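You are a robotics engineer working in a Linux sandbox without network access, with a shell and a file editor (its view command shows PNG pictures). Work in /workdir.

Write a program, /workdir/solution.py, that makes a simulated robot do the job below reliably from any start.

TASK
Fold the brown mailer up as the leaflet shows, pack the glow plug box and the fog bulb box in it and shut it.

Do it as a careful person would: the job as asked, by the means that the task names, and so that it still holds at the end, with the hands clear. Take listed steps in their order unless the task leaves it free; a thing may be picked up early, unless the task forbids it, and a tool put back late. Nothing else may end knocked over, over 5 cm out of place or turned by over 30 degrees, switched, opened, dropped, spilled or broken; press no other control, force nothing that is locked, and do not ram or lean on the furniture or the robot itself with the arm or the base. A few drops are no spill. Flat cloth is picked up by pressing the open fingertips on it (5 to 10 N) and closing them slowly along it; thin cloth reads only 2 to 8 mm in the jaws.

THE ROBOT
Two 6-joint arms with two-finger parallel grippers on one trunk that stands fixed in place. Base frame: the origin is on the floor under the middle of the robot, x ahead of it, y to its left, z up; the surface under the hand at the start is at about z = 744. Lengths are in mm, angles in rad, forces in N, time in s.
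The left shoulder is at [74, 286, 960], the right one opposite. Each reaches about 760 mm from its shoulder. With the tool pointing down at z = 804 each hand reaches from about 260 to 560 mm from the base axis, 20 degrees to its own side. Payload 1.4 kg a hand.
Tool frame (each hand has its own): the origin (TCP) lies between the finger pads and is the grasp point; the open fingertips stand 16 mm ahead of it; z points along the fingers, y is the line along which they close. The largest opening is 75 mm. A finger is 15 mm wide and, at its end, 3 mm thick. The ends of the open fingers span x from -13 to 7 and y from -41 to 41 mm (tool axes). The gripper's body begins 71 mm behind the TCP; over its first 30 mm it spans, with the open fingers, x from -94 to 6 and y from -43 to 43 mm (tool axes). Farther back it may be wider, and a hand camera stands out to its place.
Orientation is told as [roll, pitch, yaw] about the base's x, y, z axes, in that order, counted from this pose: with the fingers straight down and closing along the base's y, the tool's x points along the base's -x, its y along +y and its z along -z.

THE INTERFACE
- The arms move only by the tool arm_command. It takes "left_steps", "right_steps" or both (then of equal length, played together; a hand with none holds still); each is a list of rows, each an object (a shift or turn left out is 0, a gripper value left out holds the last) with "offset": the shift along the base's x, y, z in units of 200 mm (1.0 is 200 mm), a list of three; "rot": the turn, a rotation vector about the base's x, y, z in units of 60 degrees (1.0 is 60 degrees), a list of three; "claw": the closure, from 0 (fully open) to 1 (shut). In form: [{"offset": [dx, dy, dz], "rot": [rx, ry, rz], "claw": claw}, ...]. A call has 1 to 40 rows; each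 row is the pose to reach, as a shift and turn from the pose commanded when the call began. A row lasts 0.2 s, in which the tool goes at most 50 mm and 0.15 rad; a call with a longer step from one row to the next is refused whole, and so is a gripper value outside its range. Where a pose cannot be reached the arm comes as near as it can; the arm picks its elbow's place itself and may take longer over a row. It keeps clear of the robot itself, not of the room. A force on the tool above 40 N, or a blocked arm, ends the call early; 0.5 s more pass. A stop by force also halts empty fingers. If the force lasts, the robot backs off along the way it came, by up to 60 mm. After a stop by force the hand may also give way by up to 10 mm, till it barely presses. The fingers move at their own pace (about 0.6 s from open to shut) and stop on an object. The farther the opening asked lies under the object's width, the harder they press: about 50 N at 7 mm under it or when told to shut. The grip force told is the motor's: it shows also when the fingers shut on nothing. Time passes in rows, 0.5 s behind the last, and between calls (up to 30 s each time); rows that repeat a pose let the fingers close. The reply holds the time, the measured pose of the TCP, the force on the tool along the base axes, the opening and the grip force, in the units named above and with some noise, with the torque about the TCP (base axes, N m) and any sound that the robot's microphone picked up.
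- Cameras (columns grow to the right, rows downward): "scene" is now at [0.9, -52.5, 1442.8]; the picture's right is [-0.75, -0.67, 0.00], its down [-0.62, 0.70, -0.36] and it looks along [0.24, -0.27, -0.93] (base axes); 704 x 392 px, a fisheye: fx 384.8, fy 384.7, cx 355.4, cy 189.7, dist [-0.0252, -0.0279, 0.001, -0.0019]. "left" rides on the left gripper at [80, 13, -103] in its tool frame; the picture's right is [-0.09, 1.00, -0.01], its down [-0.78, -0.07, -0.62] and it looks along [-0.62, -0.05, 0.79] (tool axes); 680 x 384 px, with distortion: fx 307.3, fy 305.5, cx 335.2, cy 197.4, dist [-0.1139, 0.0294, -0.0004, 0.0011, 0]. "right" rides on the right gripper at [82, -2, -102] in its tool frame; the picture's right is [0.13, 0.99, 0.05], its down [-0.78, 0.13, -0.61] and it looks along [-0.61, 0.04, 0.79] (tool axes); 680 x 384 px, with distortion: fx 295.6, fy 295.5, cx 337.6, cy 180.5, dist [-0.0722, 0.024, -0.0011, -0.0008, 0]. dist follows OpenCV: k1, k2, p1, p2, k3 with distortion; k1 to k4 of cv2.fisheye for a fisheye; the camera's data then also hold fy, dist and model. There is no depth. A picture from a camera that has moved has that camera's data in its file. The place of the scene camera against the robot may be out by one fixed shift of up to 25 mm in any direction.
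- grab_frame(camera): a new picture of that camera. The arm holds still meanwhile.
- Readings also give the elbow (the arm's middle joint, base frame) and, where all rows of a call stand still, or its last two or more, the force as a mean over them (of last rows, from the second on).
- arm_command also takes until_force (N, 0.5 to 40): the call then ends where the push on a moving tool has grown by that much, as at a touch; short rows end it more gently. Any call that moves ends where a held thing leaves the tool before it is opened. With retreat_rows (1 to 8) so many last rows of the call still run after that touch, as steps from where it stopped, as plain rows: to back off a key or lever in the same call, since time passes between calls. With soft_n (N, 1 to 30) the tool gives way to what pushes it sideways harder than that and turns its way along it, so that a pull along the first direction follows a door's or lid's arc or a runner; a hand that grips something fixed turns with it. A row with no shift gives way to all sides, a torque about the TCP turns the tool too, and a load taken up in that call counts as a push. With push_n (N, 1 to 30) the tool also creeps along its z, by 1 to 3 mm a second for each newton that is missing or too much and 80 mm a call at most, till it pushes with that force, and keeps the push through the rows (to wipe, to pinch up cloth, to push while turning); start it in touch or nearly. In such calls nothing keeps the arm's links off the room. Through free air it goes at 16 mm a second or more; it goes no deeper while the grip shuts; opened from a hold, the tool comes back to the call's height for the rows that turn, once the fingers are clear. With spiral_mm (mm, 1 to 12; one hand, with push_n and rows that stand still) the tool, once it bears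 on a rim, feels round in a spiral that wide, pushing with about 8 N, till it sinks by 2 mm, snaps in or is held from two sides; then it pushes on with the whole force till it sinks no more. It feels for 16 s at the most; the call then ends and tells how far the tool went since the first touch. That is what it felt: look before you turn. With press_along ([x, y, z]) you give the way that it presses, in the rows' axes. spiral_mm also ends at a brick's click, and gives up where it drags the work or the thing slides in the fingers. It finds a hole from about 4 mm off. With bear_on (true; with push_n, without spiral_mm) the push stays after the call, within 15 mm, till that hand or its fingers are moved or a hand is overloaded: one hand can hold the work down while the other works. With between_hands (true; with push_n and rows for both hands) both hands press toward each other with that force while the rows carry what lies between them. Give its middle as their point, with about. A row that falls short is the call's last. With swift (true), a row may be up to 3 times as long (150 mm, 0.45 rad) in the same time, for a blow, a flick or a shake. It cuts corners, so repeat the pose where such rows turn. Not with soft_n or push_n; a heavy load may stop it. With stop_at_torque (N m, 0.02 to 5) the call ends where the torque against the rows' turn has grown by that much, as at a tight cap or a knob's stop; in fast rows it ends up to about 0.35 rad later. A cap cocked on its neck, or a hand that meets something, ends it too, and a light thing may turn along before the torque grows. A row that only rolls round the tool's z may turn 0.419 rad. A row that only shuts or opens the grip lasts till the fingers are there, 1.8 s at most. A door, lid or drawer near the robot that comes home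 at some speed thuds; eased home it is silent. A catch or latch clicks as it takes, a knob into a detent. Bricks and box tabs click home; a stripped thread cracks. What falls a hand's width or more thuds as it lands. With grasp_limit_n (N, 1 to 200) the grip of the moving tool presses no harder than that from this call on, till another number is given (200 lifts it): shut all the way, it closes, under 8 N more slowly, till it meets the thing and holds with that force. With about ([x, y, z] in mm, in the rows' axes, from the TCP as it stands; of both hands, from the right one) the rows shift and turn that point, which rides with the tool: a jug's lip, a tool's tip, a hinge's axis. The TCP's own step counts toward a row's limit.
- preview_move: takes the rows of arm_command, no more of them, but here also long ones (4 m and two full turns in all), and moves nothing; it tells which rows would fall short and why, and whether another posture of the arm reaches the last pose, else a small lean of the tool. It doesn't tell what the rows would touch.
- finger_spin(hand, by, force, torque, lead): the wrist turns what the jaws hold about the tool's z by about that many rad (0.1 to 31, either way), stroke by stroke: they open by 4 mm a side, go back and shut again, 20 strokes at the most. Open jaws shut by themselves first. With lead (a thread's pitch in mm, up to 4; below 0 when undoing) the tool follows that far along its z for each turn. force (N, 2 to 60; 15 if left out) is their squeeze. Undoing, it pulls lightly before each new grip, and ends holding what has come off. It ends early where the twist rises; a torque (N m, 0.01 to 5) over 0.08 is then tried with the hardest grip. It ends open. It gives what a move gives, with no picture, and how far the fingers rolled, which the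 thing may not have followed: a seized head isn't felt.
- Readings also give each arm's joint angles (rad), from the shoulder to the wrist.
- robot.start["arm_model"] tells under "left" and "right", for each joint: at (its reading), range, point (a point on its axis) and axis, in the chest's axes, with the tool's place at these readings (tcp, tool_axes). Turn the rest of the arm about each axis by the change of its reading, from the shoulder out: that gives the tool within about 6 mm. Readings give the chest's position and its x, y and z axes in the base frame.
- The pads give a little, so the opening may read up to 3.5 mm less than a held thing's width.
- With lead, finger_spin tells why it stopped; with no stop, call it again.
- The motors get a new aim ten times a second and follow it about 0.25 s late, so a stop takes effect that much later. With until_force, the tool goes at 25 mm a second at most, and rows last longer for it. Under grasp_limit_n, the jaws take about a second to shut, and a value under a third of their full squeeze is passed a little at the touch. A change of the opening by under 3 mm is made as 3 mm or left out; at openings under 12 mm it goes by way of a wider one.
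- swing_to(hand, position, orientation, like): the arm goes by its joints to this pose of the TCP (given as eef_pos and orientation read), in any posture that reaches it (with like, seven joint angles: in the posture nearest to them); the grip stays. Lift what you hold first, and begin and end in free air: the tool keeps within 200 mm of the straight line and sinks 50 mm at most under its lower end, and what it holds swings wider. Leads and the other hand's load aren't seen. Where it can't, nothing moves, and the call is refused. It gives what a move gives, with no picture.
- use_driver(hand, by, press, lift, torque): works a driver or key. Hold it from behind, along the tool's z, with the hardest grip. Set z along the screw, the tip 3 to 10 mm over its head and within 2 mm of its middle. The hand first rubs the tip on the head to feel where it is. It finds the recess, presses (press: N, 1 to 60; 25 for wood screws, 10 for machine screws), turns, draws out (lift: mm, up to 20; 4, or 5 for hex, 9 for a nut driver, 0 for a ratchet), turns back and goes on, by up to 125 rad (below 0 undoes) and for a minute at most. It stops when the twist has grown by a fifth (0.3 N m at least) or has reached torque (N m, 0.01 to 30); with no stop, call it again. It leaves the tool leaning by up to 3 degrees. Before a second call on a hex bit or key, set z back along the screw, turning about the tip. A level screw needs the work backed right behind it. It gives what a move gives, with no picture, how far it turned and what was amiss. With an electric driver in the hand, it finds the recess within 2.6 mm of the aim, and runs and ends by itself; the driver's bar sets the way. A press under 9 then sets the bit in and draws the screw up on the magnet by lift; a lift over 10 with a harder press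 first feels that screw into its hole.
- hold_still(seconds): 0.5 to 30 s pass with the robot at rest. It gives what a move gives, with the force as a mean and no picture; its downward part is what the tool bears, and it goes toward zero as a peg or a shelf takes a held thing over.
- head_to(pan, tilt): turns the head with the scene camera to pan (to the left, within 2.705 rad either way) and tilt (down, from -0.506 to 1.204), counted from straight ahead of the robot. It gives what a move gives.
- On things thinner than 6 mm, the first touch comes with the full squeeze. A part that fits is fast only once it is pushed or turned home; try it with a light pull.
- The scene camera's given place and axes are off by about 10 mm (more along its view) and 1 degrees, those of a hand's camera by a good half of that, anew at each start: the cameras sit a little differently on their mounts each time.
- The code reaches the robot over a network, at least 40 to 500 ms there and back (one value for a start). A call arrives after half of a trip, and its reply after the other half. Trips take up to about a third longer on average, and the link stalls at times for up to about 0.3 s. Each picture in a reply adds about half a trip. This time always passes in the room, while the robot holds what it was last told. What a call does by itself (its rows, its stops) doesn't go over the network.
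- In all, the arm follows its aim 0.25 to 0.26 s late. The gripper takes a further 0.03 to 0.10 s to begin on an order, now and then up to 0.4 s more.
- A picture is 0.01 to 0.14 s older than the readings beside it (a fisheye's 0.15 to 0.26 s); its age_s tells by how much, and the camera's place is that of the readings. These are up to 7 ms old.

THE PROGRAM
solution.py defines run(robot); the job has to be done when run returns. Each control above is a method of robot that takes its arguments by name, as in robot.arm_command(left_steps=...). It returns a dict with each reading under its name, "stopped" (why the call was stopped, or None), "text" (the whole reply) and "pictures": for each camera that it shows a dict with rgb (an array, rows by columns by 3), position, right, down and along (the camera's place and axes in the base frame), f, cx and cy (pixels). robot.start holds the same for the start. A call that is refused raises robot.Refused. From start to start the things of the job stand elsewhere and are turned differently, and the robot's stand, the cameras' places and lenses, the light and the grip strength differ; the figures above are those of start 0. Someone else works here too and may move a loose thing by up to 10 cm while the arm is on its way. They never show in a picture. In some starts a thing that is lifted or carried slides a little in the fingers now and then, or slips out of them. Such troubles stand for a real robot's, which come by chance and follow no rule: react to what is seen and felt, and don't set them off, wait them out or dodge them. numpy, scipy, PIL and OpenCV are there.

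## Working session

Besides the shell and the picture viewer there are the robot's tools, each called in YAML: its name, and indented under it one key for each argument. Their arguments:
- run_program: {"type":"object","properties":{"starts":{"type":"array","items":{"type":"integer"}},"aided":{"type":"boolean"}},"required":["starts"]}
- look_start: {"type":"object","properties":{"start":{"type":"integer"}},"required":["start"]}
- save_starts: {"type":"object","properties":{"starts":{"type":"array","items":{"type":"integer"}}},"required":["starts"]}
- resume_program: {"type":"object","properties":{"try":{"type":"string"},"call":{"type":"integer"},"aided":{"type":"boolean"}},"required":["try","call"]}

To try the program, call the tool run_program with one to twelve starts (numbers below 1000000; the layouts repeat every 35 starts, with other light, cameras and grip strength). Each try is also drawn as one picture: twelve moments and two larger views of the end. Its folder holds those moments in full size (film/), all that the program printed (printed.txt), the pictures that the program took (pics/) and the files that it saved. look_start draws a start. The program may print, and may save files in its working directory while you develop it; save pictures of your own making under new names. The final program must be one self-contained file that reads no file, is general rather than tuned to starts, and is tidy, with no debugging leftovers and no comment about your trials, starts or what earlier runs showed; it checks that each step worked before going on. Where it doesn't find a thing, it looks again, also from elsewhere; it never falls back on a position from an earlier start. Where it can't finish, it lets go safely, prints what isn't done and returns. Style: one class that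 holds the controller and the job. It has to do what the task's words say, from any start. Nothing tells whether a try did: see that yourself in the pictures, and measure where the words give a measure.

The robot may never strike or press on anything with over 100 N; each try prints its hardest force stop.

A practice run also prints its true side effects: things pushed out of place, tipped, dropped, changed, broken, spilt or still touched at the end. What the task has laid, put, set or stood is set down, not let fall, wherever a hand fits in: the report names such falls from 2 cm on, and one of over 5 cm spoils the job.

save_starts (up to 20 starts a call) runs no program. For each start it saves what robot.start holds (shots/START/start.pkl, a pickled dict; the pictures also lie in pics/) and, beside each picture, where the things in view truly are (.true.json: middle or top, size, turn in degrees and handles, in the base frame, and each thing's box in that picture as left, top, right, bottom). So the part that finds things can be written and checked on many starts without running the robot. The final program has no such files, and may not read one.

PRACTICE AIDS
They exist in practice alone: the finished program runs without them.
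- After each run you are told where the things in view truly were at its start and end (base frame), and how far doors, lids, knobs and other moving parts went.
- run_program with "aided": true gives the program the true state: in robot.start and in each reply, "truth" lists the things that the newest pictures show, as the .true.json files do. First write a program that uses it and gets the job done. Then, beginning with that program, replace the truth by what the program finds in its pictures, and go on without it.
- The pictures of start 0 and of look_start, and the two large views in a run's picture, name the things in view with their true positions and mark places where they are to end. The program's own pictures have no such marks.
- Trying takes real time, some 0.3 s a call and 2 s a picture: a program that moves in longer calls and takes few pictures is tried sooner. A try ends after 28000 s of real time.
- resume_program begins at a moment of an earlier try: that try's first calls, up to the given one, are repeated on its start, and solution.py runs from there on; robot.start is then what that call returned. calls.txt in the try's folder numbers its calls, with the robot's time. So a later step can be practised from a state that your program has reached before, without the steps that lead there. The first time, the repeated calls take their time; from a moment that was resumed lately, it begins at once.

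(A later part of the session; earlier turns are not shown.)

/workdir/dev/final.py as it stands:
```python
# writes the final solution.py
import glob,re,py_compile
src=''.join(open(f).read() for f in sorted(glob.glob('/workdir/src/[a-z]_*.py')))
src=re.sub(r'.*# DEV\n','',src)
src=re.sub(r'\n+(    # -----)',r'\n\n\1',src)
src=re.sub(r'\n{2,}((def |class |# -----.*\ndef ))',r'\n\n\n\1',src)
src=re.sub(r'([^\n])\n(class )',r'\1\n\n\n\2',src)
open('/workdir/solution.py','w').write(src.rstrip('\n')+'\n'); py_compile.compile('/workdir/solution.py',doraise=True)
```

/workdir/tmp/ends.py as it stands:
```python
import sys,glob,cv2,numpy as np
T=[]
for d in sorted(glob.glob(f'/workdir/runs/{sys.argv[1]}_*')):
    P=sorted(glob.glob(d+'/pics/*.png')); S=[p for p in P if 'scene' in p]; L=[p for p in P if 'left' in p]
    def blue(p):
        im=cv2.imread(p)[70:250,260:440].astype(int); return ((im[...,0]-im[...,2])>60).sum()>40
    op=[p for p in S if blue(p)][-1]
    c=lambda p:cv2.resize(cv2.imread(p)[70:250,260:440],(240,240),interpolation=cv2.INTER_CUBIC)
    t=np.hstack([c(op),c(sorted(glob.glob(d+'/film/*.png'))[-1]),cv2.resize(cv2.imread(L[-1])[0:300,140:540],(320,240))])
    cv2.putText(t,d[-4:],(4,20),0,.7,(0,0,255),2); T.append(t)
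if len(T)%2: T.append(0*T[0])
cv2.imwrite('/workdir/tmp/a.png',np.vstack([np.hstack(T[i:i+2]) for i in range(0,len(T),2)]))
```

run_program:
  starts: [1025,1026,1027,1028,1029,1030,1031,1032,1033,1034]
  aided: false

```text
start 1025: the program ran to its end; ended at 872 s after 352 calls; force stops 0; side effects: none; picture: runs/102_start1025/film.png
truly, at the start (base frame, mm): brown mailer middle [429.0, -73.0, 749.0], turned -90.0 degrees; glow plug box middle [341.0, -331.0, 760.0], turned 115.0 degrees; brown mailer inside top [433.0, -73.0, 751.0], turned -90.0 degrees; fog bulb box middle [407.0, 386.0, 761.0], turned -118.0 degrees; brown mailer front wall middle [347.0, -74.0, 749.0], turned to 0.0 degrees (shut 90.0, open 0.0); brown mailer right front ear middle [348.0, -193.0, 749.0], turned to -0.0 degrees (shut 90.0, open 0.0); brown mailer right outer wall middle [430.0, -198.0, 749.0], turned to -0.0 degrees (shut 90.0, open 0.0); brown mailer right wall top middle [430.0, -228.0, 749.0], turned to 0.0 degrees (shut 90.0, open 0.0); brown mailer left front ear middle [347.0, 46.0, 749.0], turned to -0.0 degrees (shut 90.0, open 0.0); brown mailer right inner wall middle [430.0, -258.0, 749.0], turned to 0.0 degrees (shut 90.0, open 0.0); brown mailer back wall middle [512.0, -73.0, 749.0], turned to -0.0 degrees (shut 90.0, open 0.0); brown mailer left outer wall middle [429.0, 52.0, 749.0], turned to -0.0 degrees (shut 90.0, open 0.0); brown mailer right back ear middle [511.0, -193.0, 749.0], turned to 0.0 degrees (shut 90.0, open 0.0); brown mailer left wall top middle [429.0, 81.0, 749.0], turned to 0.0 degrees (shut 90.0, open 0.0); brown mailer left inner wall middle [429.0, 111.0, 749.0], turned to 0.0 degrees (shut 90.0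, open 0.0); brown mailer left back ear middle [511.0, 47.0, 749.0], turned to 0.0 degrees (shut 90.0, open 0.0)
truly, at the end (base frame, mm): brown mailer middle [428.0, -9.0, 749.0], turned -90.0 degrees; brown mailer right front ear middle [396.0, -104.0, 775.0], turned to 89.5 degrees (shut 90.0, open 0.0); brown mailer right wall top middle [428.0, -104.0, 802.0], turned to 88.1 degrees (shut 90.0, open 0.0); brown mailer right outer wall middle [428.0, -107.0, 776.0], turned to 89.5 degrees (shut 90.0, open 0.0); brown mailer left wall top middle [427.0, 86.0, 802.0], turned to 88.7 degrees (shut 90.0, open 0.0); brown mailer right inner wall middle [428.0, -100.0, 777.0], turned to 91.1 degrees (shut 90.0, open 0.0); brown mailer right lid wing middle [428.0, -94.0, 781.0], turned to 94.5 degrees (shut 90.0, open 0.0); brown mailer left outer wall middle [427.0, 90.0, 776.0], turned to 89.5 degrees (shut 90.0, open 0.0); brown mailer left lid wing middle [427.0, 78.0, 781.0], turned to 88.8 degrees (shut 90.0, open 0.0)
truly, parts that move: brown mailer front wall turns from 90 (shut) to 0 (open) degrees: 0 at the start, 0 to 91.6 on the way, 89.1 at the end; brown mailer right front ear turns from 90 (shut) to 0 (open) degrees: -0 at the start, -0 to 172 on the way, 89.5 at the end; brown mailer right outer wall turns from 90 (shut) to 0 (open) degrees: -0 at the start, -0.1 to 90.5 on the way, 89.5 at the end; brown mailer right wall top turns from 90 (shut) to 0 (open) degrees: 0 at the start, -0.1 to 98.6 on the way, 88.1 at the end; brown mailer left front ear turns from 90 (shut) to 0 (open) degrees: -0 at the start, -0 to 172 on the way, 91.8 at the end; brown mailer right inner wall turns from 90 (shut) to 0 (open) degrees: 0 at the start, 0 to 108.4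 on the way, 91.1 at the end; brown mailer back wall turns from 90 (shut) to 0 (open) degrees: -0 at the start, -0.6 to 92.2 on the way, 91.4 at the end; brown mailer left outer wall turns from 90 (shut) to 0 (open) degrees: -0 at the start, -0 to 90.5 on the way, 89.5 at the end
The mailer is folded, packed and shut.

start 1026: the program ran to its end; ended at 845 s after 367 calls; force stops 0; side effects: none; picture: runs/102_start1026/film.png
truly, at the start (base frame, mm): brown mailer middle [488.0, -73.0, 734.0], turned 25.0 degrees; glow plug box middle [489.0, 276.0, 746.0], turned 76.0 degrees; brown mailer inside top [487.0, -69.0, 735.0], turned 25.0 degrees; fog bulb box middle [549.0, -307.0, 746.0], turned -48.0 degrees; brown mailer left lid wing middle [323.0, 34.0, 734.0], turned to 0.0 degrees (shut 90.0, open 0.0); brown mailer lid middle [420.0, 77.0, 734.0], turned to -0.0 degrees (shut 90.0, open 0.0); brown mailer tuck flap middle [388.0, 148.0, 734.0], turned to -0.0 degrees (shut 90.0, open 0.0); brown mailer left back ear middle [345.0, -48.0, 734.0], turned to 0.0 degrees (shut 90.0, open 0.0); brown mailer back wall middle [454.0, 3.0, 734.0], turned to -0.0 degrees (shut 90.0, open 0.0); brown mailer right lid wing middle [516.0, 122.0, 734.0], turned to 0.0 degrees (shut 90.0, open 0.0); brown mailer left outer wall middle [374.0, -124.0, 734.0], turned to -0.0 degrees (shut 90.0, open 0.0); brown mailer left wall top middle [347.0, -137.0, 734.0], turned to 0.0 degrees (shut 90.0, open 0.0); brown mailer left inner wall middle [321.0, -149.0, 734.0], turned to 0.0 degrees (shut 90.0, open 0.0); brown mailer right back ear middle [563.0, 51.0, 734.0], turned to 0.0 degrees (shut 90.0, open 0.0); brown mailer left front ear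 middle [413.0, -197.0, 734.0], turned to -0.0 degrees (shut 90.0, open 0.0); brown mailer right outer wall middle [602.0, -21.0, 734.0], turned to -0.0 degrees (shut 90.0, open 0.0)
truly, at the end (base frame, mm): brown mailer middle [456.0, -1.0, 734.0], turned -89.0 degrees; brown mailer right front ear middle [425.0, -96.0, 759.0], turned to 89.5 degrees (shut 90.0, open 0.0); brown mailer right wall top middle [457.0, -96.0, 787.0], turned to 89.0 degrees (shut 90.0, open 0.0); brown mailer left wall top middle [455.0, 94.0, 787.0], turned to 87.3 degrees (shut 90.0, open 0.0); brown mailer right outer wall middle [457.0, -99.0, 761.0], turned to 89.5 degrees (shut 90.0, open 0.0); brown mailer right inner wall middle [457.0, -92.0, 761.0], turned to 90.2 degrees (shut 90.0, open 0.0); brown mailer right lid wing middle [457.0, -86.0, 765.0], turned to 94.7 degrees (shut 90.0, open 0.0); brown mailer left outer wall middle [455.0, 98.0, 761.0], turned to 89.5 degrees (shut 90.0, open 0.0); brown mailer left lid wing middle [455.0, 87.0, 765.0], turned to 88.8 degrees (shut 90.0, open 0.0)
truly, parts that move: brown mailer left lid wing turns from 90 (shut) to 0 (open) degrees: 0 at the start, -0.1 to 172 on the way, 88.8 at the end; brown mailer lid turns from 90 (shut) to 0 (open) degrees: -0 at the start, -13.2 to 91 on the way, 91 at the end; brown mailer tuck flap turns from 90 (shut) to 0 (open) degrees: -0 at the start, -1.5 to 125.6 on the way, 88.5 at the end; brown mailer left back ear turns from 90 (shut) to 0 (open) degrees: 0 at the start, -1.3 to 172 on the way, 89.5 at the end; brown mailer back wall turns from 90 (shut) to 0 (open) degrees: -0 at the start, -0.6 to 91.5 on the way, 91.4 at the end; brown mailer right lid wing turns from 90 (shut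) to 0 (open) degrees: 0 at the start, -1.4 to 172 on the way, 94.7 at the end; brown mailer left outer wall turns from 90 (shut) to 0 (open) degrees: -0 at the start, -0 to 90.5 on the way, 89.5 at the end; brown mailer left wall top turns from 90 (shut) to 0 (open) degrees: 0 at the start, 0 to 99.2 on the way, 87.3 at the end
The mailer is folded, packed and shut.

start 1027: the program ran to its end; ended at 848 s after 350 calls; force stops 0; side effects: none; picture: runs/102_start1027/film.png
truly, at the start (base frame, mm): brown mailer middle [364.0, 80.0, 749.0], turned -90.0 degrees; glow plug box middle [472.0, 490.0, 761.0], turned 23.0 degrees; brown mailer inside top [368.0, 80.0, 751.0], turned -90.0 degrees; fog bulb box middle [522.0, -243.0, 763.0], turned -119.0 degrees; brown mailer left front ear middle [283.0, 200.0, 749.0], turned to -0.0 degrees (shut 90.0, open 0.0); brown mailer left wall top middle [365.0, 235.0, 749.0], turned to 0.0 degrees (shut 90.0, open 0.0); brown mailer left inner wall middle [365.0, 264.0, 749.0], turned to 0.0 degrees (shut 90.0, open 0.0); brown mailer left outer wall middle [364.0, 205.0, 749.0], turned to -0.0 degrees (shut 90.0, open 0.0); brown mailer left back ear middle [446.0, 199.0, 749.0], turned to 0.0 degrees (shut 90.0, open 0.0); brown mailer front wall middle [281.0, 81.0, 749.0], turned to 0.0 degrees (shut 90.0, open 0.0); brown mailer back wall middle [447.0, 80.0, 749.0], turned to -0.0 degrees (shut 90.0, open 0.0); brown mailer left lid wing middle [530.0, 186.0, 749.0], turned to 0.0 degrees (shut 90.0, open 0.0); brown mailer lid middle [528.0, 79.0, 749.0], turned to -0.0 degrees (shut 90.0, open 0.0); brown mailer right front ear middle [281.0, -39.0, 749.0], turned to -0.0 degrees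 (shut 90.0, open 0.0); brown mailer right inner wall middle [363.0, -104.0, 749.0], turned to 0.0 degrees (shut 90.0, open 0.0); brown mailer right outer wall middle [363.0, -45.0, 749.0], turned to -0.0 degrees (shut 90.0, open 0.0)
truly, at the end (base frame, mm): brown mailer middle [422.0, -1.0, 749.0], turned -90.0 degrees; brown mailer right wall top middle [422.0, -97.0, 803.0], turned to 89.4 degrees (shut 90.0, open 0.0); brown mailer left wall top middle [421.0, 94.0, 803.0], turned to 87.9 degrees (shut 90.0, open 0.0); brown mailer right outer wall middle [422.0, -100.0, 776.0], turned to 89.5 degrees (shut 90.0, open 0.0); brown mailer right inner wall middle [422.0, -93.0, 777.0], turned to 89.8 degrees (shut 90.0, open 0.0); brown mailer left outer wall middle [421.0, 97.0, 776.0], turned to 89.5 degrees (shut 90.0, open 0.0); brown mailer right lid wing middle [422.0, -87.0, 781.0], turned to 94.4 degrees (shut 90.0, open 0.0); brown mailer left lid wing middle [421.0, 86.0, 781.0], turned to 88.8 degrees (shut 90.0, open 0.0)
truly, parts that move: brown mailer left front ear turns from 90 (shut) to 0 (open) degrees: -0 at the start, -0 to 172 on the way, 89.5 at the end; brown mailer left wall top turns from 90 (shut) to 0 (open) degrees: 0 at the start, 0 to 98.7 on the way, 87.9 at the end; brown mailer left inner wall turns from 90 (shut) to 0 (open) degrees: 0 at the start, 0 to 109.4 on the way, 91.3 at the end; brown mailer left outer wall turns from 90 (shut) to 0 (open) degrees: -0 at the start, -0 to 90.6 on the way, 89.5 at the end; brown mailer left back ear turns from 90 (shut) to 0 (open) degrees: 0 at the start, -1.3 to 172 on the way, 89.5 at the end; brown mailer front wall turns from 90 (shut) to 0 (open) degrees: 0 at the start, 0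 to 91.3 on the way, 89.1 at the end; brown mailer back wall turns from 90 (shut) to 0 (open) degrees: -0 at the start, -0.5 to 92.4 on the way, 91.3 at the end; brown mailer left lid wing turns from 90 (shut) to 0 (open) degrees: 0 at the start, -0.6 to 172 on the way, 88.8 at the end
The mailer is folded, packed and shut.

start 1028: the program ran to its end; ended at 961 s after 348 calls; force stops 0; side effects: none; picture: runs/102_start1028/film.png
truly, at the start (base frame, mm): brown mailer middle [372.0, 133.0, 740.0], turned -112.0 degrees; glow plug box middle [412.0, 588.0, 751.0], turned 84.0 degrees; brown mailer inside top [375.0, 131.0, 741.0], turned -112.0 degrees; fog bulb box middle [545.0, -161.0, 753.0], turned -115.0 degrees; brown mailer left front ear middle [339.0, 274.0, 740.0], turned to -0.0 degrees (shut 90.0, open 0.0); brown mailer left inner wall middle [439.0, 304.0, 740.0], turned to 0.0 degrees (shut 90.0, open 0.0); brown mailer left wall top middle [428.0, 277.0, 740.0], turned to 0.0 degrees (shut 90.0, open 0.0); brown mailer left outer wall middle [417.0, 249.0, 740.0], turned to -0.0 degrees (shut 90.0, open 0.0); brown mailer front wall middle [295.0, 163.0, 740.0], turned to 0.0 degrees (shut 90.0, open 0.0); brown mailer left back ear middle [491.0, 214.0, 740.0], turned to 0.0 degrees (shut 90.0, open 0.0); brown mailer back wall middle [449.0, 102.0, 740.0], turned to -0.0 degrees (shut 90.0, open 0.0); brown mailer left lid wing middle [565.0, 171.0, 740.0], turned to 0.0 degrees (shut 90.0, open 0.0); brown mailer right front ear middle [252.0, 51.0, 740.0], turned to -0.0 degrees (shut 90.0, open 0.0); brown mailer right inner wall middle [304.0, -39.0, 740.0], turned to 0.0 degrees (shut 90.0, open 0.0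); brown mailer right outer wall middle [326.0, 16.0, 740.0], turned to -0.0 degrees (shut 90.0, open 0.0); brown mailer right wall top middle [315.0, -11.0, 740.0], turned to 0.0 degrees (shut 90.0, open 0.0)
truly, at the end (base frame, mm): brown mailer left wall top middle [420.0, 98.0, 793.0], turned to 90.3 degrees (shut 90.0, open 0.0); brown mailer right wall top middle [426.0, -92.0, 793.0], turned to 90.8 degrees (shut 90.0, open 0.0); brown mailer left outer wall middle [419.0, 102.0, 766.0], turned to 89.5 degrees (shut 90.0, open 0.0); brown mailer right outer wall middle [426.0, -95.0, 766.0], turned to 89.5 degrees (shut 90.0, open 0.0); brown mailer left lid wing middle [420.0, 90.0, 771.0], turned to 88.8 degrees (shut 90.0, open 0.0); brown mailer right inner wall middle [426.0, -88.0, 767.0], turned to 88.4 degrees (shut 90.0, open 0.0); brown mailer right lid wing middle [425.0, -84.0, 771.0], turned to 88.8 degrees (shut 90.0, open 0.0)
truly, parts that move: brown mailer left front ear turns from 90 (shut) to 0 (open) degrees: -0 at the start, -0 to 172 on the way, 89.5 at the end; brown mailer left inner wall turns from 90 (shut) to 0 (open) degrees: 0 at the start, 0 to 110.8 on the way, 88.9 at the end; brown mailer left wall top turns from 90 (shut) to 0 (open) degrees: 0 at the start, 0 to 98.3 on the way, 90.3 at the end; brown mailer left outer wall turns from 90 (shut) to 0 (open) degrees: -0 at the start, -0 to 90.5 on the way, 89.5 at the end; brown mailer front wall turns from 90 (shut) to 0 (open) degrees: 0 at the start, 0 to 91.4 on the way, 89.2 at the end; brown mailer left back ear turns from 90 (shut) to 0 (open) degrees: 0 at the start, -1.3 to 172 on the way, 89.5 at the end; brown mailer back wall turns from 90 (shut) to 0 (open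) degrees: -0 at the start, -0.5 to 92 on the way, 91.3 at the end; brown mailer left lid wing turns from 90 (shut) to 0 (open) degrees: 0 at the start, 0 to 172 on the way, 88.8 at the end
The mailer is folded, packed and shut.

start 1029: the program ran to its end; ended at 948 s after 387 calls; force stops 0; side effects: none; picture: runs/102_start1029/film.png
truly, at the start (base frame, mm): brown mailer middle [501.0, 24.0, 741.0], turned 11.0 degrees; glow plug box middle [425.0, 344.0, 752.0], turned 22.0 degrees; brown mailer inside top [501.0, 28.0, 742.0], turned 11.0 degrees; fog bulb box middle [317.0, -209.0, 753.0], turned 98.0 degrees; brown mailer left lid wing middle [364.0, 166.0, 741.0], turned to 0.0 degrees (shut 90.0, open 0.0); brown mailer left inner wall middle [321.0, -12.0, 741.0], turned to 0.0 degrees (shut 90.0, open 0.0); brown mailer left front ear middle [400.0, -79.0, 741.0], turned to -0.0 degrees (shut 90.0, open 0.0); brown mailer left wall top middle [350.0, -6.0, 741.0], turned to 0.0 degrees (shut 90.0, open 0.0); brown mailer left back ear middle [368.0, 81.0, 741.0], turned to 0.0 degrees (shut 90.0, open 0.0); brown mailer left outer wall middle [379.0, 0.0, 741.0], turned to -0.0 degrees (shut 90.0, open 0.0); brown mailer lid middle [469.0, 186.0, 741.0], turned to -0.0 degrees (shut 90.0, open 0.0); brown mailer tuck flap middle [453.0, 262.0, 741.0], turned to -0.0 degrees (shut 90.0, open 0.0); brown mailer back wall middle [485.0, 106.0, 741.0], turned to -0.0 degrees (shut 90.0, open 0.0); brown mailer front wall middle [518.0, -57.0, 741.0], turned to 0.0 degrees (shut 90.0, open 0.0); brown mailer right lid wing middle [573.0, 208.0, 741.0], turned to 0.0 degrees (shut 90.0, open 0.0); brown mailer right back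 ear middle [602.0, 128.0, 741.0], turned to 0.0 degrees (shut 90.0, open 0.0)
truly, at the end (base frame, mm): brown mailer left wall top middle [416.0, 96.0, 794.0], turned to 86.5 degrees (shut 90.0, open 0.0); brown mailer right wall top middle [413.0, -94.0, 794.0], turned to 95.0 degrees (shut 90.0, open 0.0); brown mailer left outer wall middle [416.0, 99.0, 768.0], turned to 89.5 degrees (shut 90.0, open 0.0); brown mailer right outer wall middle [413.0, -98.0, 768.0], turned to 89.5 degrees (shut 90.0, open 0.0); brown mailer left inner wall middle [416.0, 92.0, 768.0], turned to 92.7 degrees (shut 90.0, open 0.0); brown mailer left lid wing middle [416.0, 88.0, 772.0], turned to 88.8 degrees (shut 90.0, open 0.0); brown mailer right inner wall middle [413.0, -91.0, 767.0], turned to 85.4 degrees (shut 90.0, open 0.0); brown mailer right lid wing middle [413.0, -87.0, 772.0], turned to 87.5 degrees (shut 90.0, open 0.0)
truly, parts that move: brown mailer left lid wing turns from 90 (shut) to 0 (open) degrees: 0 at the start, -0.9 to 172 on the way, 88.8 at the end; brown mailer left inner wall turns from 90 (shut) to 0 (open) degrees: 0 at the start, 0 to 111.1 on the way, 92.7 at the end; brown mailer left front ear turns from 90 (shut) to 0 (open) degrees: -0 at the start, -0 to 172 on the way, 89.5 at the end; brown mailer left wall top turns from 90 (shut) to 0 (open) degrees: 0 at the start, 0 to 97.9 on the way, 86.5 at the end; brown mailer left back ear turns from 90 (shut) to 0 (open) degrees: 0 at the start, -1.3 to 172 on the way, 89.5 at the end; brown mailer left outer wall turns from 90 (shut) to 0 (open) degrees: -0 at the start, -0 to 90.5 on the way, 89.5 at the end; brown mailer lid turns from 90 (shut) to 0 (open) degrees: -0 at the start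, -13.4 to 91 on the way, 91 at the end; brown mailer tuck flap turns from 90 (shut) to 0 (open) degrees: -0 at the start, -1.3 to 134.2 on the way, 88.5 at the end
Setback: the lid does not stay shut.
The mailer is folded, packed and shut.

start 1030: the program ran to its end; ended at 858 s after 365 calls; force stops 0; side effects: none; picture: runs/102_start1030/film.png
truly, at the start (base frame, mm): brown mailer middle [483.0, -48.0, 734.0], turned 41.0 degrees; glow plug box middle [474.0, 339.0, 746.0], turned 42.0 degrees; brown mailer inside top [480.0, -45.0, 736.0], turned 41.0 degrees; fog bulb box middle [488.0, -274.0, 746.0], turned -152.0 degrees; brown mailer left inner wall middle [344.0, -169.0, 734.0], turned to 0.0 degrees (shut 90.0, open 0.0); brown mailer left back ear middle [339.0, -65.0, 734.0], turned to 0.0 degrees (shut 90.0, open 0.0); brown mailer left wall top middle [366.0, -150.0, 734.0], turned to 0.0 degrees (shut 90.0, open 0.0); brown mailer left outer wall middle [388.0, -130.0, 734.0], turned to -0.0 degrees (shut 90.0, open 0.0); brown mailer left lid wing middle [294.0, 7.0, 734.0], turned to 0.0 degrees (shut 90.0, open 0.0); brown mailer left front ear middle [446.0, -188.0, 734.0], turned to -0.0 degrees (shut 90.0, open 0.0); brown mailer back wall middle [428.0, 15.0, 734.0], turned to -0.0 degrees (shut 90.0, open 0.0); brown mailer lid middle [375.0, 76.0, 734.0], turned to -0.0 degrees (shut 90.0, open 0.0); brown mailer front wall middle [537.0, -110.0, 734.0], turned to 0.0 degrees (shut 90.0, open 0.0); brown mailer tuck flap middle [324.0, 135.0, 734.0], turned to -0.0 degrees (shut 90.0, open 0.0); brown mailer right back ear middle [520.0, 92.0, 734.0], turned to 0.0 degrees (shut 90.0, open 0.0); brown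 mailer right lid wing middle [454.0, 147.0, 734.0], turned to 0.0 degrees (shut 90.0, open 0.0)
truly, at the end (base frame, mm): brown mailer right wall top middle [429.0, -100.0, 787.0], turned to 90.8 degrees (shut 90.0, open 0.0); brown mailer left wall top middle [433.0, 90.0, 787.0], turned to 90.8 degrees (shut 90.0, open 0.0); brown mailer right outer wall middle [429.0, -104.0, 761.0], turned to 89.5 degrees (shut 90.0, open 0.0); brown mailer left outer wall middle [433.0, 93.0, 761.0], turned to 89.5 degrees (shut 90.0, open 0.0); brown mailer right inner wall middle [429.0, -97.0, 761.0], turned to 88.4 degrees (shut 90.0, open 0.0); brown mailer right lid wing middle [429.0, -93.0, 766.0], turned to 88.8 degrees (shut 90.0, open 0.0); brown mailer left lid wing middle [433.0, 82.0, 766.0], turned to 88.8 degrees (shut 90.0, open 0.0)
truly, parts that move: brown mailer left inner wall turns from 90 (shut) to 0 (open) degrees: 0 at the start, 0 to 108.4 on the way, 88.4 at the end; brown mailer left back ear turns from 90 (shut) to 0 (open) degrees: 0 at the start, -1.3 to 172 on the way, 89.5 at the end; brown mailer left wall top turns from 90 (shut) to 0 (open) degrees: 0 at the start, 0 to 99.1 on the way, 90.8 at the end; brown mailer left outer wall turns from 90 (shut) to 0 (open) degrees: -0 at the start, -0 to 90.5 on the way, 89.5 at the end; brown mailer left lid wing turns from 90 (shut) to 0 (open) degrees: 0 at the start, -0.5 to 172 on the way, 88.8 at the end; brown mailer left front ear turns from 90 (shut) to 0 (open) degrees: -0 at the start, -0 to 172 on the way, 89.5 at the end; brown mailer back wall turns from 90 (shut) to 0 (open) degrees: -0 at the start, -0.6 to 92.3 on the way, 91.4 at the end; brown mailer lid turns from 90 (shut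) to 0 (open) degrees: -0 at the start, -14.6 to 91 on the way, 91 at the end
The mailer is folded, packed and shut.

start 1031: the program ran to its end; ended at 959 s after 355 calls; force stops 0; side effects: none; picture: runs/102_start1031/film.png
truly, at the start (base frame, mm): brown mailer middle [426.0, -49.0, 737.0], turned -98.0 degrees; glow plug box middle [521.0, 287.0, 750.0], turned -20.0 degrees; brown mailer inside top [430.0, -50.0, 739.0], turned -98.0 degrees; fog bulb box middle [460.0, -373.0, 751.0], turned 19.0 degrees; brown mailer right front ear middle [328.0, -156.0, 737.0], turned to -0.0 degrees (shut 90.0, open 0.0); brown mailer right outer wall middle [408.0, -173.0, 737.0], turned to -0.0 degrees (shut 90.0, open 0.0); brown mailer front wall middle [344.0, -38.0, 737.0], turned to 0.0 degrees (shut 90.0, open 0.0); brown mailer right wall top middle [404.0, -203.0, 737.0], turned to 0.0 degrees (shut 90.0, open 0.0); brown mailer right inner wall middle [400.0, -232.0, 737.0], turned to 0.0 degrees (shut 90.0, open 0.0); brown mailer right back ear middle [490.0, -179.0, 737.0], turned to 0.0 degrees (shut 90.0, open 0.0); brown mailer back wall middle [509.0, -61.0, 737.0], turned to -0.0 degrees (shut 90.0, open 0.0); brown mailer left front ear middle [362.0, 81.0, 737.0], turned to -0.0 degrees (shut 90.0, open 0.0); brown mailer left outer wall middle [444.0, 74.0, 737.0], turned to -0.0 degrees (shut 90.0, open 0.0); brown mailer right lid wing middle [575.0, -178.0, 737.0], turned to 0.0 degrees (shut 90.0, open 0.0); brown mailer left wall top middle [448.0, 104.0, 737.0], turned to 0.0 degrees (shut 90.0, open 0.0); brown mailer lid middle [589.0, -73.0, 737.0], turned to -0.0 degrees (shut 90.0, open 0.0)
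truly, at the end (base frame, mm): brown mailer left wall top middle [438.0, 94.0, 791.0], turned to 86.9 degrees (shut 90.0, open 0.0); brown mailer right wall top middle [443.0, -96.0, 791.0], turned to 86.2 degrees (shut 90.0, open 0.0); brown mailer left outer wall middle [438.0, 97.0, 764.0], turned to 89.5 degrees (shut 90.0, open 0.0); brown mailer right outer wall middle [443.0, -100.0, 764.0], turned to 89.5 degrees (shut 90.0, open 0.0); brown mailer right inner wall middle [442.0, -93.0, 765.0], turned to 93.0 degrees (shut 90.0, open 0.0); brown mailer left lid wing middle [438.0, 86.0, 769.0], turned to 88.8 degrees (shut 90.0, open 0.0); brown mailer right lid wing middle [442.0, -89.0, 769.0], turned to 88.8 degrees (shut 90.0, open 0.0)
truly, parts that move: brown mailer right front ear turns from 90 (shut) to 0 (open) degrees: -0 at the start, -0 to 172 on the way, 89.5 at the end; brown mailer right outer wall turns from 90 (shut) to 0 (open) degrees: -0 at the start, -0.1 to 90.5 on the way, 89.5 at the end; brown mailer front wall turns from 90 (shut) to 0 (open) degrees: 0 at the start, 0 to 91.4 on the way, 89 at the end; brown mailer right wall top turns from 90 (shut) to 0 (open) degrees: 0 at the start, 0 to 98.7 on the way, 86.2 at the end; brown mailer right inner wall turns from 90 (shut) to 0 (open) degrees: 0 at the start, 0 to 110.6 on the way, 93 at the end; brown mailer right back ear turns from 90 (shut) to 0 (open) degrees: 0 at the start, -3.7 to 172 on the way, 89.5 at the end; brown mailer back wall turns from 90 (shut) to 0 (open) degrees: -0 at the start, -0.5 to 91.5 on the way, 91.4 at the end; brown mailer left front ear turns from 90 (shut) to 0 (open) degrees: -0 at the start, -0 to 172 on the way, 89.5 at the end
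Setback: the right hand has missed the fog bulb box.
The mailer is folded, packed and shut.

start 1032: the program ran to its end; ended at 893 s after 379 calls; force stops 0; side effects: none; picture: runs/102_start1032/film.png
truly, at the start (base frame, mm): brown mailer middle [468.0, 93.0, 744.0], turned -117.0 degrees; glow plug box middle [427.0, 344.0, 755.0], turned -98.0 degrees; brown mailer inside top [472.0, 91.0, 745.0], turned -117.0 degrees; fog bulb box middle [669.0, -229.0, 756.0], turned -152.0 degrees; brown mailer front wall middle [395.0, 131.0, 744.0], turned to 0.0 degrees (shut 90.0, open 0.0); brown mailer left front ear middle [450.0, 237.0, 744.0], turned to -0.0 degrees (shut 90.0, open 0.0); brown mailer left outer wall middle [525.0, 204.0, 744.0], turned to -0.0 degrees (shut 90.0, open 0.0); brown mailer right front ear middle [341.0, 24.0, 744.0], turned to -0.0 degrees (shut 90.0, open 0.0); brown mailer left wall top middle [539.0, 231.0, 744.0], turned to 0.0 degrees (shut 90.0, open 0.0); brown mailer left inner wall middle [552.0, 257.0, 744.0], turned to 0.0 degrees (shut 90.0, open 0.0); brown mailer right outer wall middle [412.0, -18.0, 744.0], turned to -0.0 degrees (shut 90.0, open 0.0); brown mailer back wall middle [543.0, 55.0, 744.0], turned to -0.0 degrees (shut 90.0, open 0.0); brown mailer left back ear middle [596.0, 162.0, 744.0], turned to 0.0 degrees (shut 90.0, open 0.0); brown mailer right wall top middle [398.0, -45.0, 744.0], turned to 0.0 degrees (shut 90.0, open 0.0); brown mailer right inner wall middle [385.0, -71.0, 744.0], turned to 0.0 degrees (shut 90.0, open 0.0); brown mailer right back ear middle [487.0, -51.0, 744.0], turned to 0.0 degrees (shut 90.0, open 0.0)
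truly, at the end (base frame, mm): brown mailer middle [425.0, -8.0, 744.0], turned -86.0 degrees; brown mailer right front ear middle [400.0, -105.0, 769.0], turned to 89.5 degrees (shut 90.0, open 0.0); brown mailer right wall top middle [432.0, -103.0, 797.0], turned to 90.7 degrees (shut 90.0, open 0.0); brown mailer left wall top middle [419.0, 87.0, 797.0], turned to 90.0 degrees (shut 90.0, open 0.0); brown mailer right outer wall middle [432.0, -107.0, 771.0], turned to 89.5 degrees (shut 90.0, open 0.0); brown mailer right inner wall middle [432.0, -100.0, 771.0], turned to 88.5 degrees (shut 90.0, open 0.0); brown mailer left outer wall middle [419.0, 90.0, 771.0], turned to 89.5 degrees (shut 90.0, open 0.0); brown mailer left lid wing middle [419.0, 79.0, 775.0], turned to 88.8 degrees (shut 90.0, open 0.0)
truly, parts that move: brown mailer front wall turns from 90 (shut) to 0 (open) degrees: 0 at the start, 0 to 91.1 on the way, 89 at the end; brown mailer left front ear turns from 90 (shut) to 0 (open) degrees: -0 at the start, -0 to 172 on the way, 89.5 at the end; brown mailer left outer wall turns from 90 (shut) to 0 (open) degrees: -0 at the start, -0 to 90.5 on the way, 89.5 at the end; brown mailer right front ear turns from 90 (shut) to 0 (open) degrees: -0 at the start, -0 to 172 on the way, 89.5 at the end; brown mailer left wall top turns from 90 (shut) to 0 (open) degrees: 0 at the start, 0 to 99.4 on the way, 90 at the end; brown mailer left inner wall turns from 90 (shut) to 0 (open) degrees: 0 at the start, 0 to 108.4 on the way, 89.2 at the end; brown mailer right outer wall turns from 90 (shut) to 0 (open) degrees: -0 at the start, -0.1 to 90.5 on the way, 89.5 at the end; brown mailer back wall turns from 90 (shut) to 0 (open) degrees: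 -0 at the start, -0.8 to 91.5 on the way, 91.4 at the end
Setback: the lid does not stay shut.
The mailer is folded, packed and shut.

start 1033: the program ran to its end; ended at 859 s after 372 calls; force stops 0; side effects: none; picture: runs/102_start1033/film.png
truly, at the start (base frame, mm): brown mailer middle [415.0, 36.0, 742.0], turned 168.0 degrees; glow plug box middle [532.0, -288.0, 754.0], turned -128.0 degrees; brown mailer inside top [415.0, 32.0, 744.0], turned 168.0 degrees; fog bulb box middle [503.0, 293.0, 754.0], turned -131.0 degrees; brown mailer right lid wing middle [276.0, -103.0, 742.0], turned to 0.0 degrees (shut 90.0, open 0.0); brown mailer lid middle [380.0, -124.0, 742.0], turned to -0.0 degrees (shut 90.0, open 0.0); brown mailer right front ear middle [316.0, 142.0, 742.0], turned to -0.0 degrees (shut 90.0, open 0.0); brown mailer front wall middle [433.0, 117.0, 742.0], turned to 0.0 degrees (shut 90.0, open 0.0); brown mailer right back ear middle [281.0, -18.0, 742.0], turned to 0.0 degrees (shut 90.0, open 0.0); brown mailer back wall middle [398.0, -45.0, 742.0], turned to -0.0 degrees (shut 90.0, open 0.0); brown mailer tuck flap middle [364.0, -200.0, 742.0], turned to -0.0 degrees (shut 90.0, open 0.0); brown mailer right outer wall middle [293.0, 63.0, 742.0], turned to -0.0 degrees (shut 90.0, open 0.0); brown mailer right wall top middle [264.0, 69.0, 742.0], turned to -0.0 degrees (shut 90.0, open 0.0); brown mailer left lid wing middle [484.0, -148.0, 742.0], turned to 0.0 degrees (shut 90.0, open 0.0); brown mailer right inner wall middle [235.0, 76.0, 742.0], turned to -0.0 degrees (shut 90.0, open 0.0); brown mailer left front ear middle [550.0, 90.0, 742.0], turned to -0.0 degrees (shut 90.0, open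 0.0)
truly, at the end (base frame, mm): brown mailer right wall top middle [436.0, -96.0, 795.0], turned to 90.7 degrees (shut 90.0, open 0.0); brown mailer left wall top middle [438.0, 94.0, 795.0], turned to 88.1 degrees (shut 90.0, open 0.0); brown mailer right outer wall middle [436.0, -99.0, 769.0], turned to 89.5 degrees (shut 90.0, open 0.0); brown mailer left outer wall middle [438.0, 98.0, 769.0], turned to 89.5 degrees (shut 90.0, open 0.0); brown mailer right inner wall middle [436.0, -92.0, 769.0], turned to 88.5 degrees (shut 90.0, open 0.0); brown mailer right lid wing middle [436.0, -86.0, 774.0], turned to 94.0 degrees (shut 90.0, open 0.0); brown mailer left lid wing middle [438.0, 87.0, 774.0], turned to 88.8 degrees (shut 90.0, open 0.0)
truly, parts that move: brown mailer right lid wing turns from 90 (shut) to 0 (open) degrees: 0 at the start, -1.7 to 172 on the way, 94 at the end; brown mailer lid turns from 90 (shut) to 0 (open) degrees: -0 at the start, -13.1 to 91.3 on the way, 91.3 at the end; brown mailer right front ear turns from 90 (shut) to 0 (open) degrees: -0 at the start, -0 to 172 on the way, 89.5 at the end; brown mailer front wall turns from 90 (shut) to 0 (open) degrees: 0 at the start, 0 to 92.3 on the way, 89.3 at the end; brown mailer right back ear turns from 90 (shut) to 0 (open) degrees: 0 at the start, -3.5 to 172 on the way, 89.5 at the end; brown mailer back wall turns from 90 (shut) to 0 (open) degrees: -0 at the start, -0.5 to 91.5 on the way, 91.1 at the end; brown mailer tuck flap turns from 90 (shut) to 0 (open) degrees: -0 at the start, -1.4 to 128.5 on the way, 88.2 at the end; brown mailer right outer wall turns from 90 (shut) to 0 (open) degrees: -0 at the start, -0.1 to 90.5 on the way, 89.5 at the end
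The mailer is folded, packed and shut.

start 1034: the program ran to its end; ended at 855 s after 347 calls; force stops 0; side effects: none; picture: runs/102_start1034/film.png
truly, at the start (base frame, mm): brown mailer middle [379.0, 104.0, 746.0], turned -68.0 degrees; glow plug box middle [560.0, 350.0, 758.0], turned -36.0 degrees; brown mailer inside top [383.0, 106.0, 748.0], turned -68.0 degrees; fog bulb box middle [503.0, -117.0, 759.0], turned -47.0 degrees; brown mailer left inner wall middle [309.0, 275.0, 746.0], turned to 0.0 degrees (shut 90.0, open 0.0); brown mailer left wall top middle [321.0, 247.0, 746.0], turned to 0.0 degrees (shut 90.0, open 0.0); brown mailer left outer wall middle [332.0, 220.0, 746.0], turned to -0.0 degrees (shut 90.0, open 0.0); brown mailer left back ear middle [410.0, 246.0, 746.0], turned to 0.0 degrees (shut 90.0, open 0.0); brown mailer left front ear middle [258.0, 184.0, 746.0], turned to -0.0 degrees (shut 90.0, open 0.0); brown mailer right front ear middle [349.0, -37.0, 746.0], turned to -0.0 degrees (shut 90.0, open 0.0); brown mailer right inner wall middle [449.0, -66.0, 746.0], turned to 0.0 degrees (shut 90.0, open 0.0); brown mailer left lid wing middle [492.0, 266.0, 746.0], turned to 0.0 degrees (shut 90.0, open 0.0); brown mailer right wall top middle [438.0, -39.0, 746.0], turned to 0.0 degrees (shut 90.0, open 0.0)
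truly, at the end (base frame, mm): brown mailer middle [433.0, -4.0, 746.0], turned -89.0 degrees; brown mailer right front ear middle [401.0, -100.0, 772.0], turned to 89.5 degrees (shut 90.0, open 0.0); brown mailer right wall top middle [434.0, -99.0, 799.0], turned to 87.3 degrees (shut 90.0, open 0.0); brown mailer left wall top middle [432.0, 91.0, 799.0], turned to 87.9 degrees (shut 90.0, open 0.0); brown mailer right outer wall middle [434.0, -103.0, 773.0], turned to 89.5 degrees (shut 90.0, open 0.0); brown mailer left outer wall middle [431.0, 94.0, 773.0], turned to 89.5 degrees (shut 90.0, open 0.0); brown mailer right inner wall middle [434.0, -96.0, 774.0], turned to 91.9 degrees (shut 90.0, open 0.0); brown mailer right lid wing middle [433.0, -90.0, 778.0], turned to 94.9 degrees (shut 90.0, open 0.0); brown mailer left lid wing middle [431.0, 83.0, 778.0], turned to 88.8 degrees (shut 90.0, open 0.0)
truly, parts that move: brown mailer left inner wall turns from 90 (shut) to 0 (open) degrees: 0 at the start, 0 to 105.7 on the way, 91.3 at the end; brown mailer left wall top turns from 90 (shut) to 0 (open) degrees: 0 at the start, 0 to 99.1 on the way, 87.9 at the end; brown mailer left outer wall turns from 90 (shut) to 0 (open) degrees: -0 at the start, -0 to 90.5 on the way, 89.5 at the end; brown mailer left back ear turns from 90 (shut) to 0 (open) degrees: 0 at the start, -1.3 to 172 on the way, 89.5 at the end; brown mailer left front ear turns from 90 (shut) to 0 (open) degrees: -0 at the start, -0 to 172 on the way, 89.5 at the end; brown mailer right front ear turns from 90 (shut) to 0 (open) degrees: -0 at the start, -0 to 172 on the way, 89.5 at the end; brown mailer right inner wall turns from 90 (shut) to 0 (open) degrees: 0 at the start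, 0 to 109.7 on the way, 91.9 at the end; brown mailer left lid wing turns from 90 (shut) to 0 (open) degrees: 0 at the start, 0 to 172 on the way, 88.8 at the end
The mailer is folded, packed and shut.
```

```bash
cd /workdir; python3 tmp/ends.py 102; cmp solution.py runs/102_start1034/solution.py && cmp solution.py runs/101_start1000/solution.py && echo same file; grep -n "open(\|pickle\|truth\|DEV\|import \|print(" solution.py; grep -H Setback runs/10[12]_*/printed.txt
```

```text
same file
7:import re
8:from contextlib import suppress
9:from functools import partial
10:from itertools import product
12:import cv2
13:import numpy as np
14:from scipy.ndimage import gaussian_filter1d, map_coordinates, median_filter
15:from scipy.optimize import least_squares
16:from scipy.spatial.transform import Rotation
1679:                print(f'Setback: {setback}.')
1705:                print('Not done: ' + ', '.join(steps) + '.')
1708:        print('The mailer is folded, packed and shut.')
runs/101_start1006/printed.txt:Setback: a box has slipped out of the jaws.
runs/101_start1006/printed.txt:Setback: the lid does not stay shut.
runs/101_start1008/printed.txt:Setback: the right hand has missed the right front ear.
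runs/102_start1029/printed.txt:Setback: the lid does not stay shut.
runs/102_start1031/printed.txt:Setback: the right hand has missed the fog bulb box.
runs/102_start1032/printed.txt:Setback: the lid does not stay shut.
```

View /workdir/tmp/a.png

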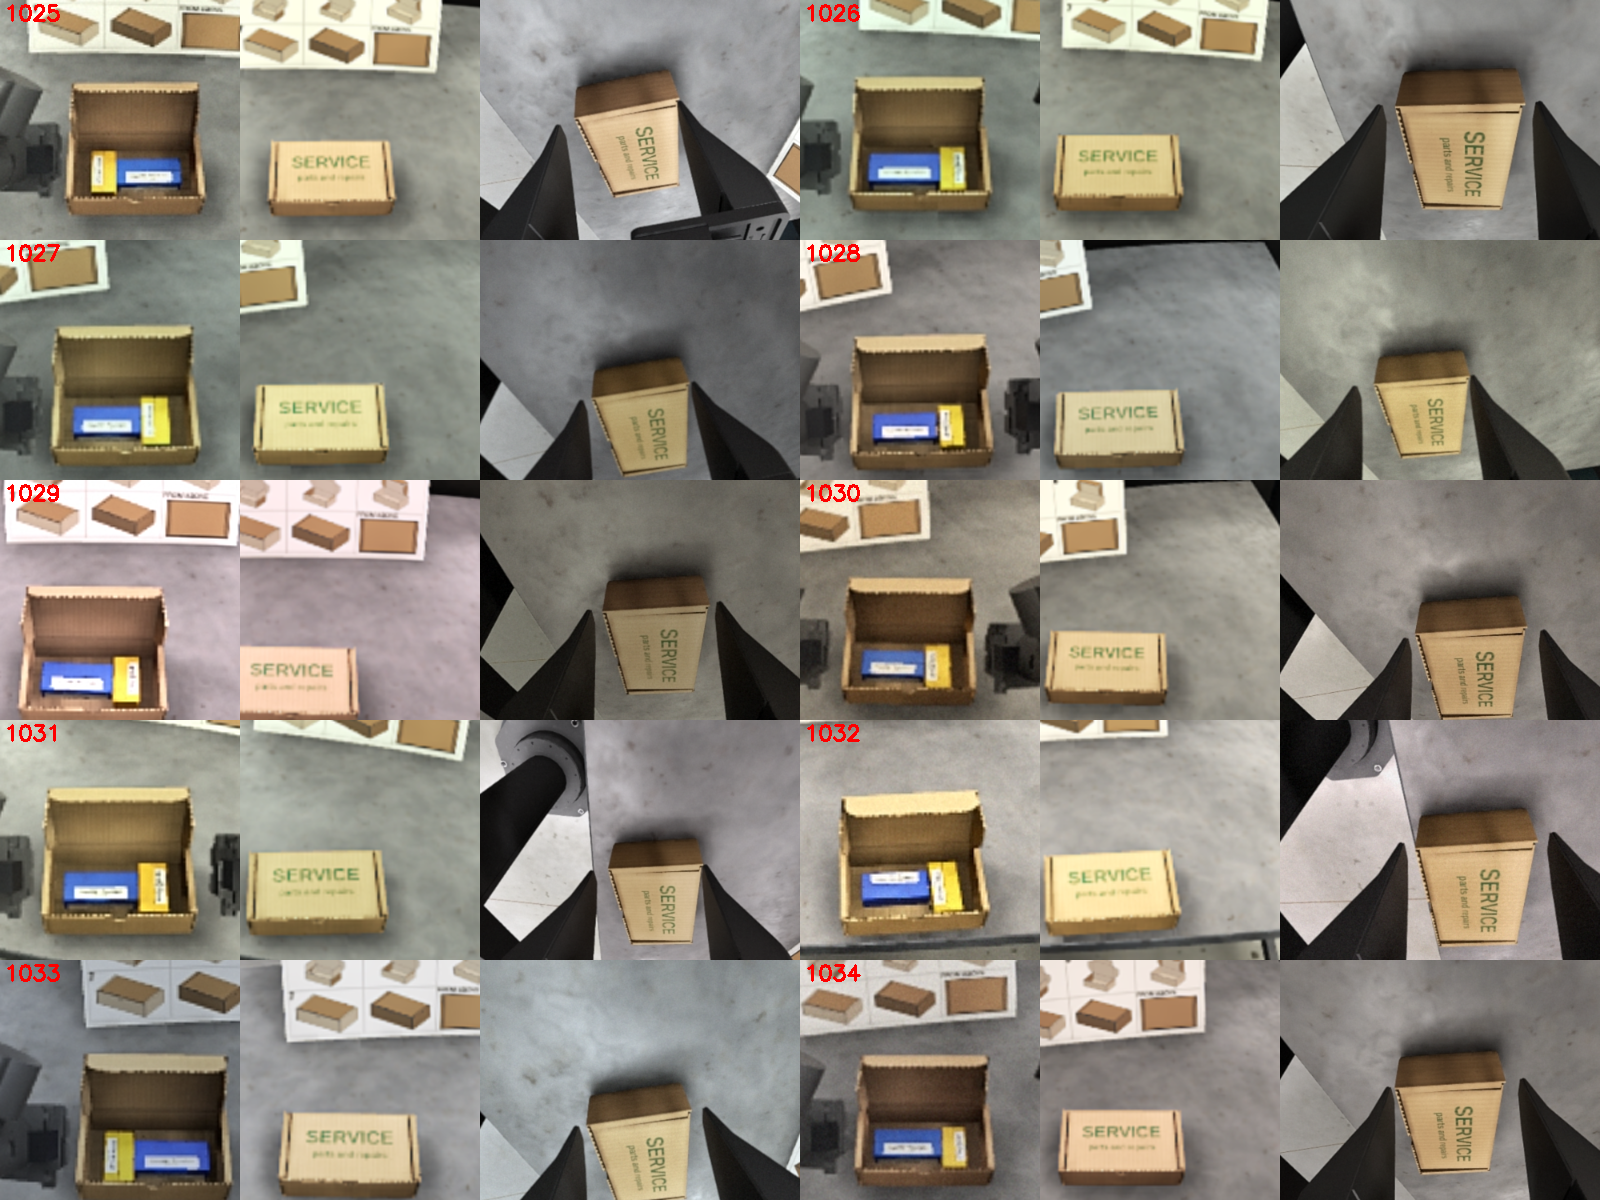

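```bash
cd /workdir && for n in re suppress partial product gaussian_filter1d map_coordinates median_filter least_squares Rotation; do echo -n "$n:$(grep -cw $n solution.py) "; done; echo; python3 - <<'E'
import glob,cv2,numpy as np
T=[]
for d in sorted(glob.glob('/workdir/runs/10[12]_*')):
    best=None
    for f in [sorted(glob.glob(d+'/film/*.png'))[0],sorted(glob.glob(d+'/film/*.png'))[-1]]:
        im=cv2.imread(f); g=im.min(2)
        m=cv2.morphologyEx(np.uint8(g>min(np.percentile(g,97)-18,235)),cv2.MORPH_CLOSE,np.ones((5,5)))
        warm=(im[...,2].astype(int)-im[...,0])>45
        for c in cv2.findContours(m,cv2.RETR_EXTERNAL,cv2.CHAIN_APPROX_SIMPLE)[0]:
            h=cv2.fillConvexPoly(0*m,cv2.convexHull(c),1)>0
            if 6000<h.sum()<45000 and m[h].mean()>.5 and .03<warm[h].mean()<.4:
                x,y,w,hh=cv2.boundingRect(c); s=hh
                if best is None or s>best[0]: best=s,im[max(y-4,0):y+hh+4,max(x-4,0):x+w+4]
    t=cv2.resize(best[1],(320,230),interpolation=cv2.INTER_CUBIC) if best else np.zeros((230,320,3),np.uint8)
    cv2.putText(t,d[-4:],(4,222),0,.6,(0,0,255),2); T.append(t)
cv2.imwrite('/workdir/tmp/b.png',np.vstack([np.hstack(T[i:i+5]) for i in range(0,20,5)]))
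E
```

```text
re:2 suppress:2 partial:4 product:3 gaussian_filter1d:3 map_coordinates:2 median_filter:1 least_squares:4 Rotation:7 
```

View /workdir/tmp/b.png

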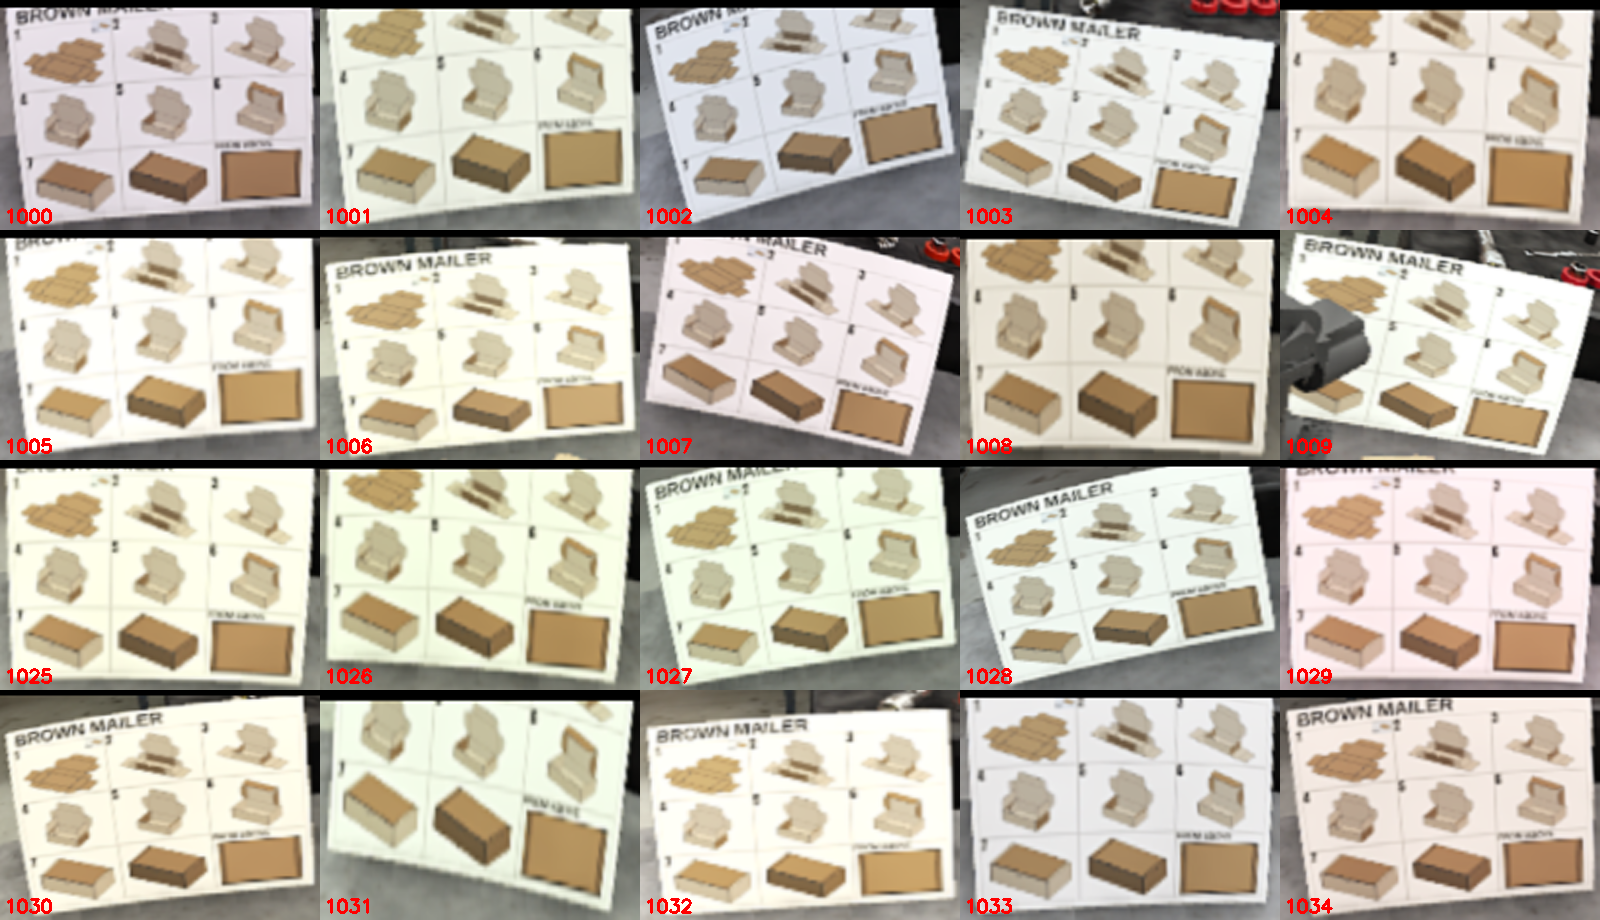

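```bash
cd /workdir && sed -i 's/, map_coordinates, median_filter/, map_coordinates/' src/a_head.py && python3 dev/final.py; diff tmp/solution_101.py solution.py
```

```text
14c14
< from scipy.ndimage import gaussian_filter1d, map_coordinates, median_filter
---
> from scipy.ndimage import gaussian_filter1d, map_coordinates
```

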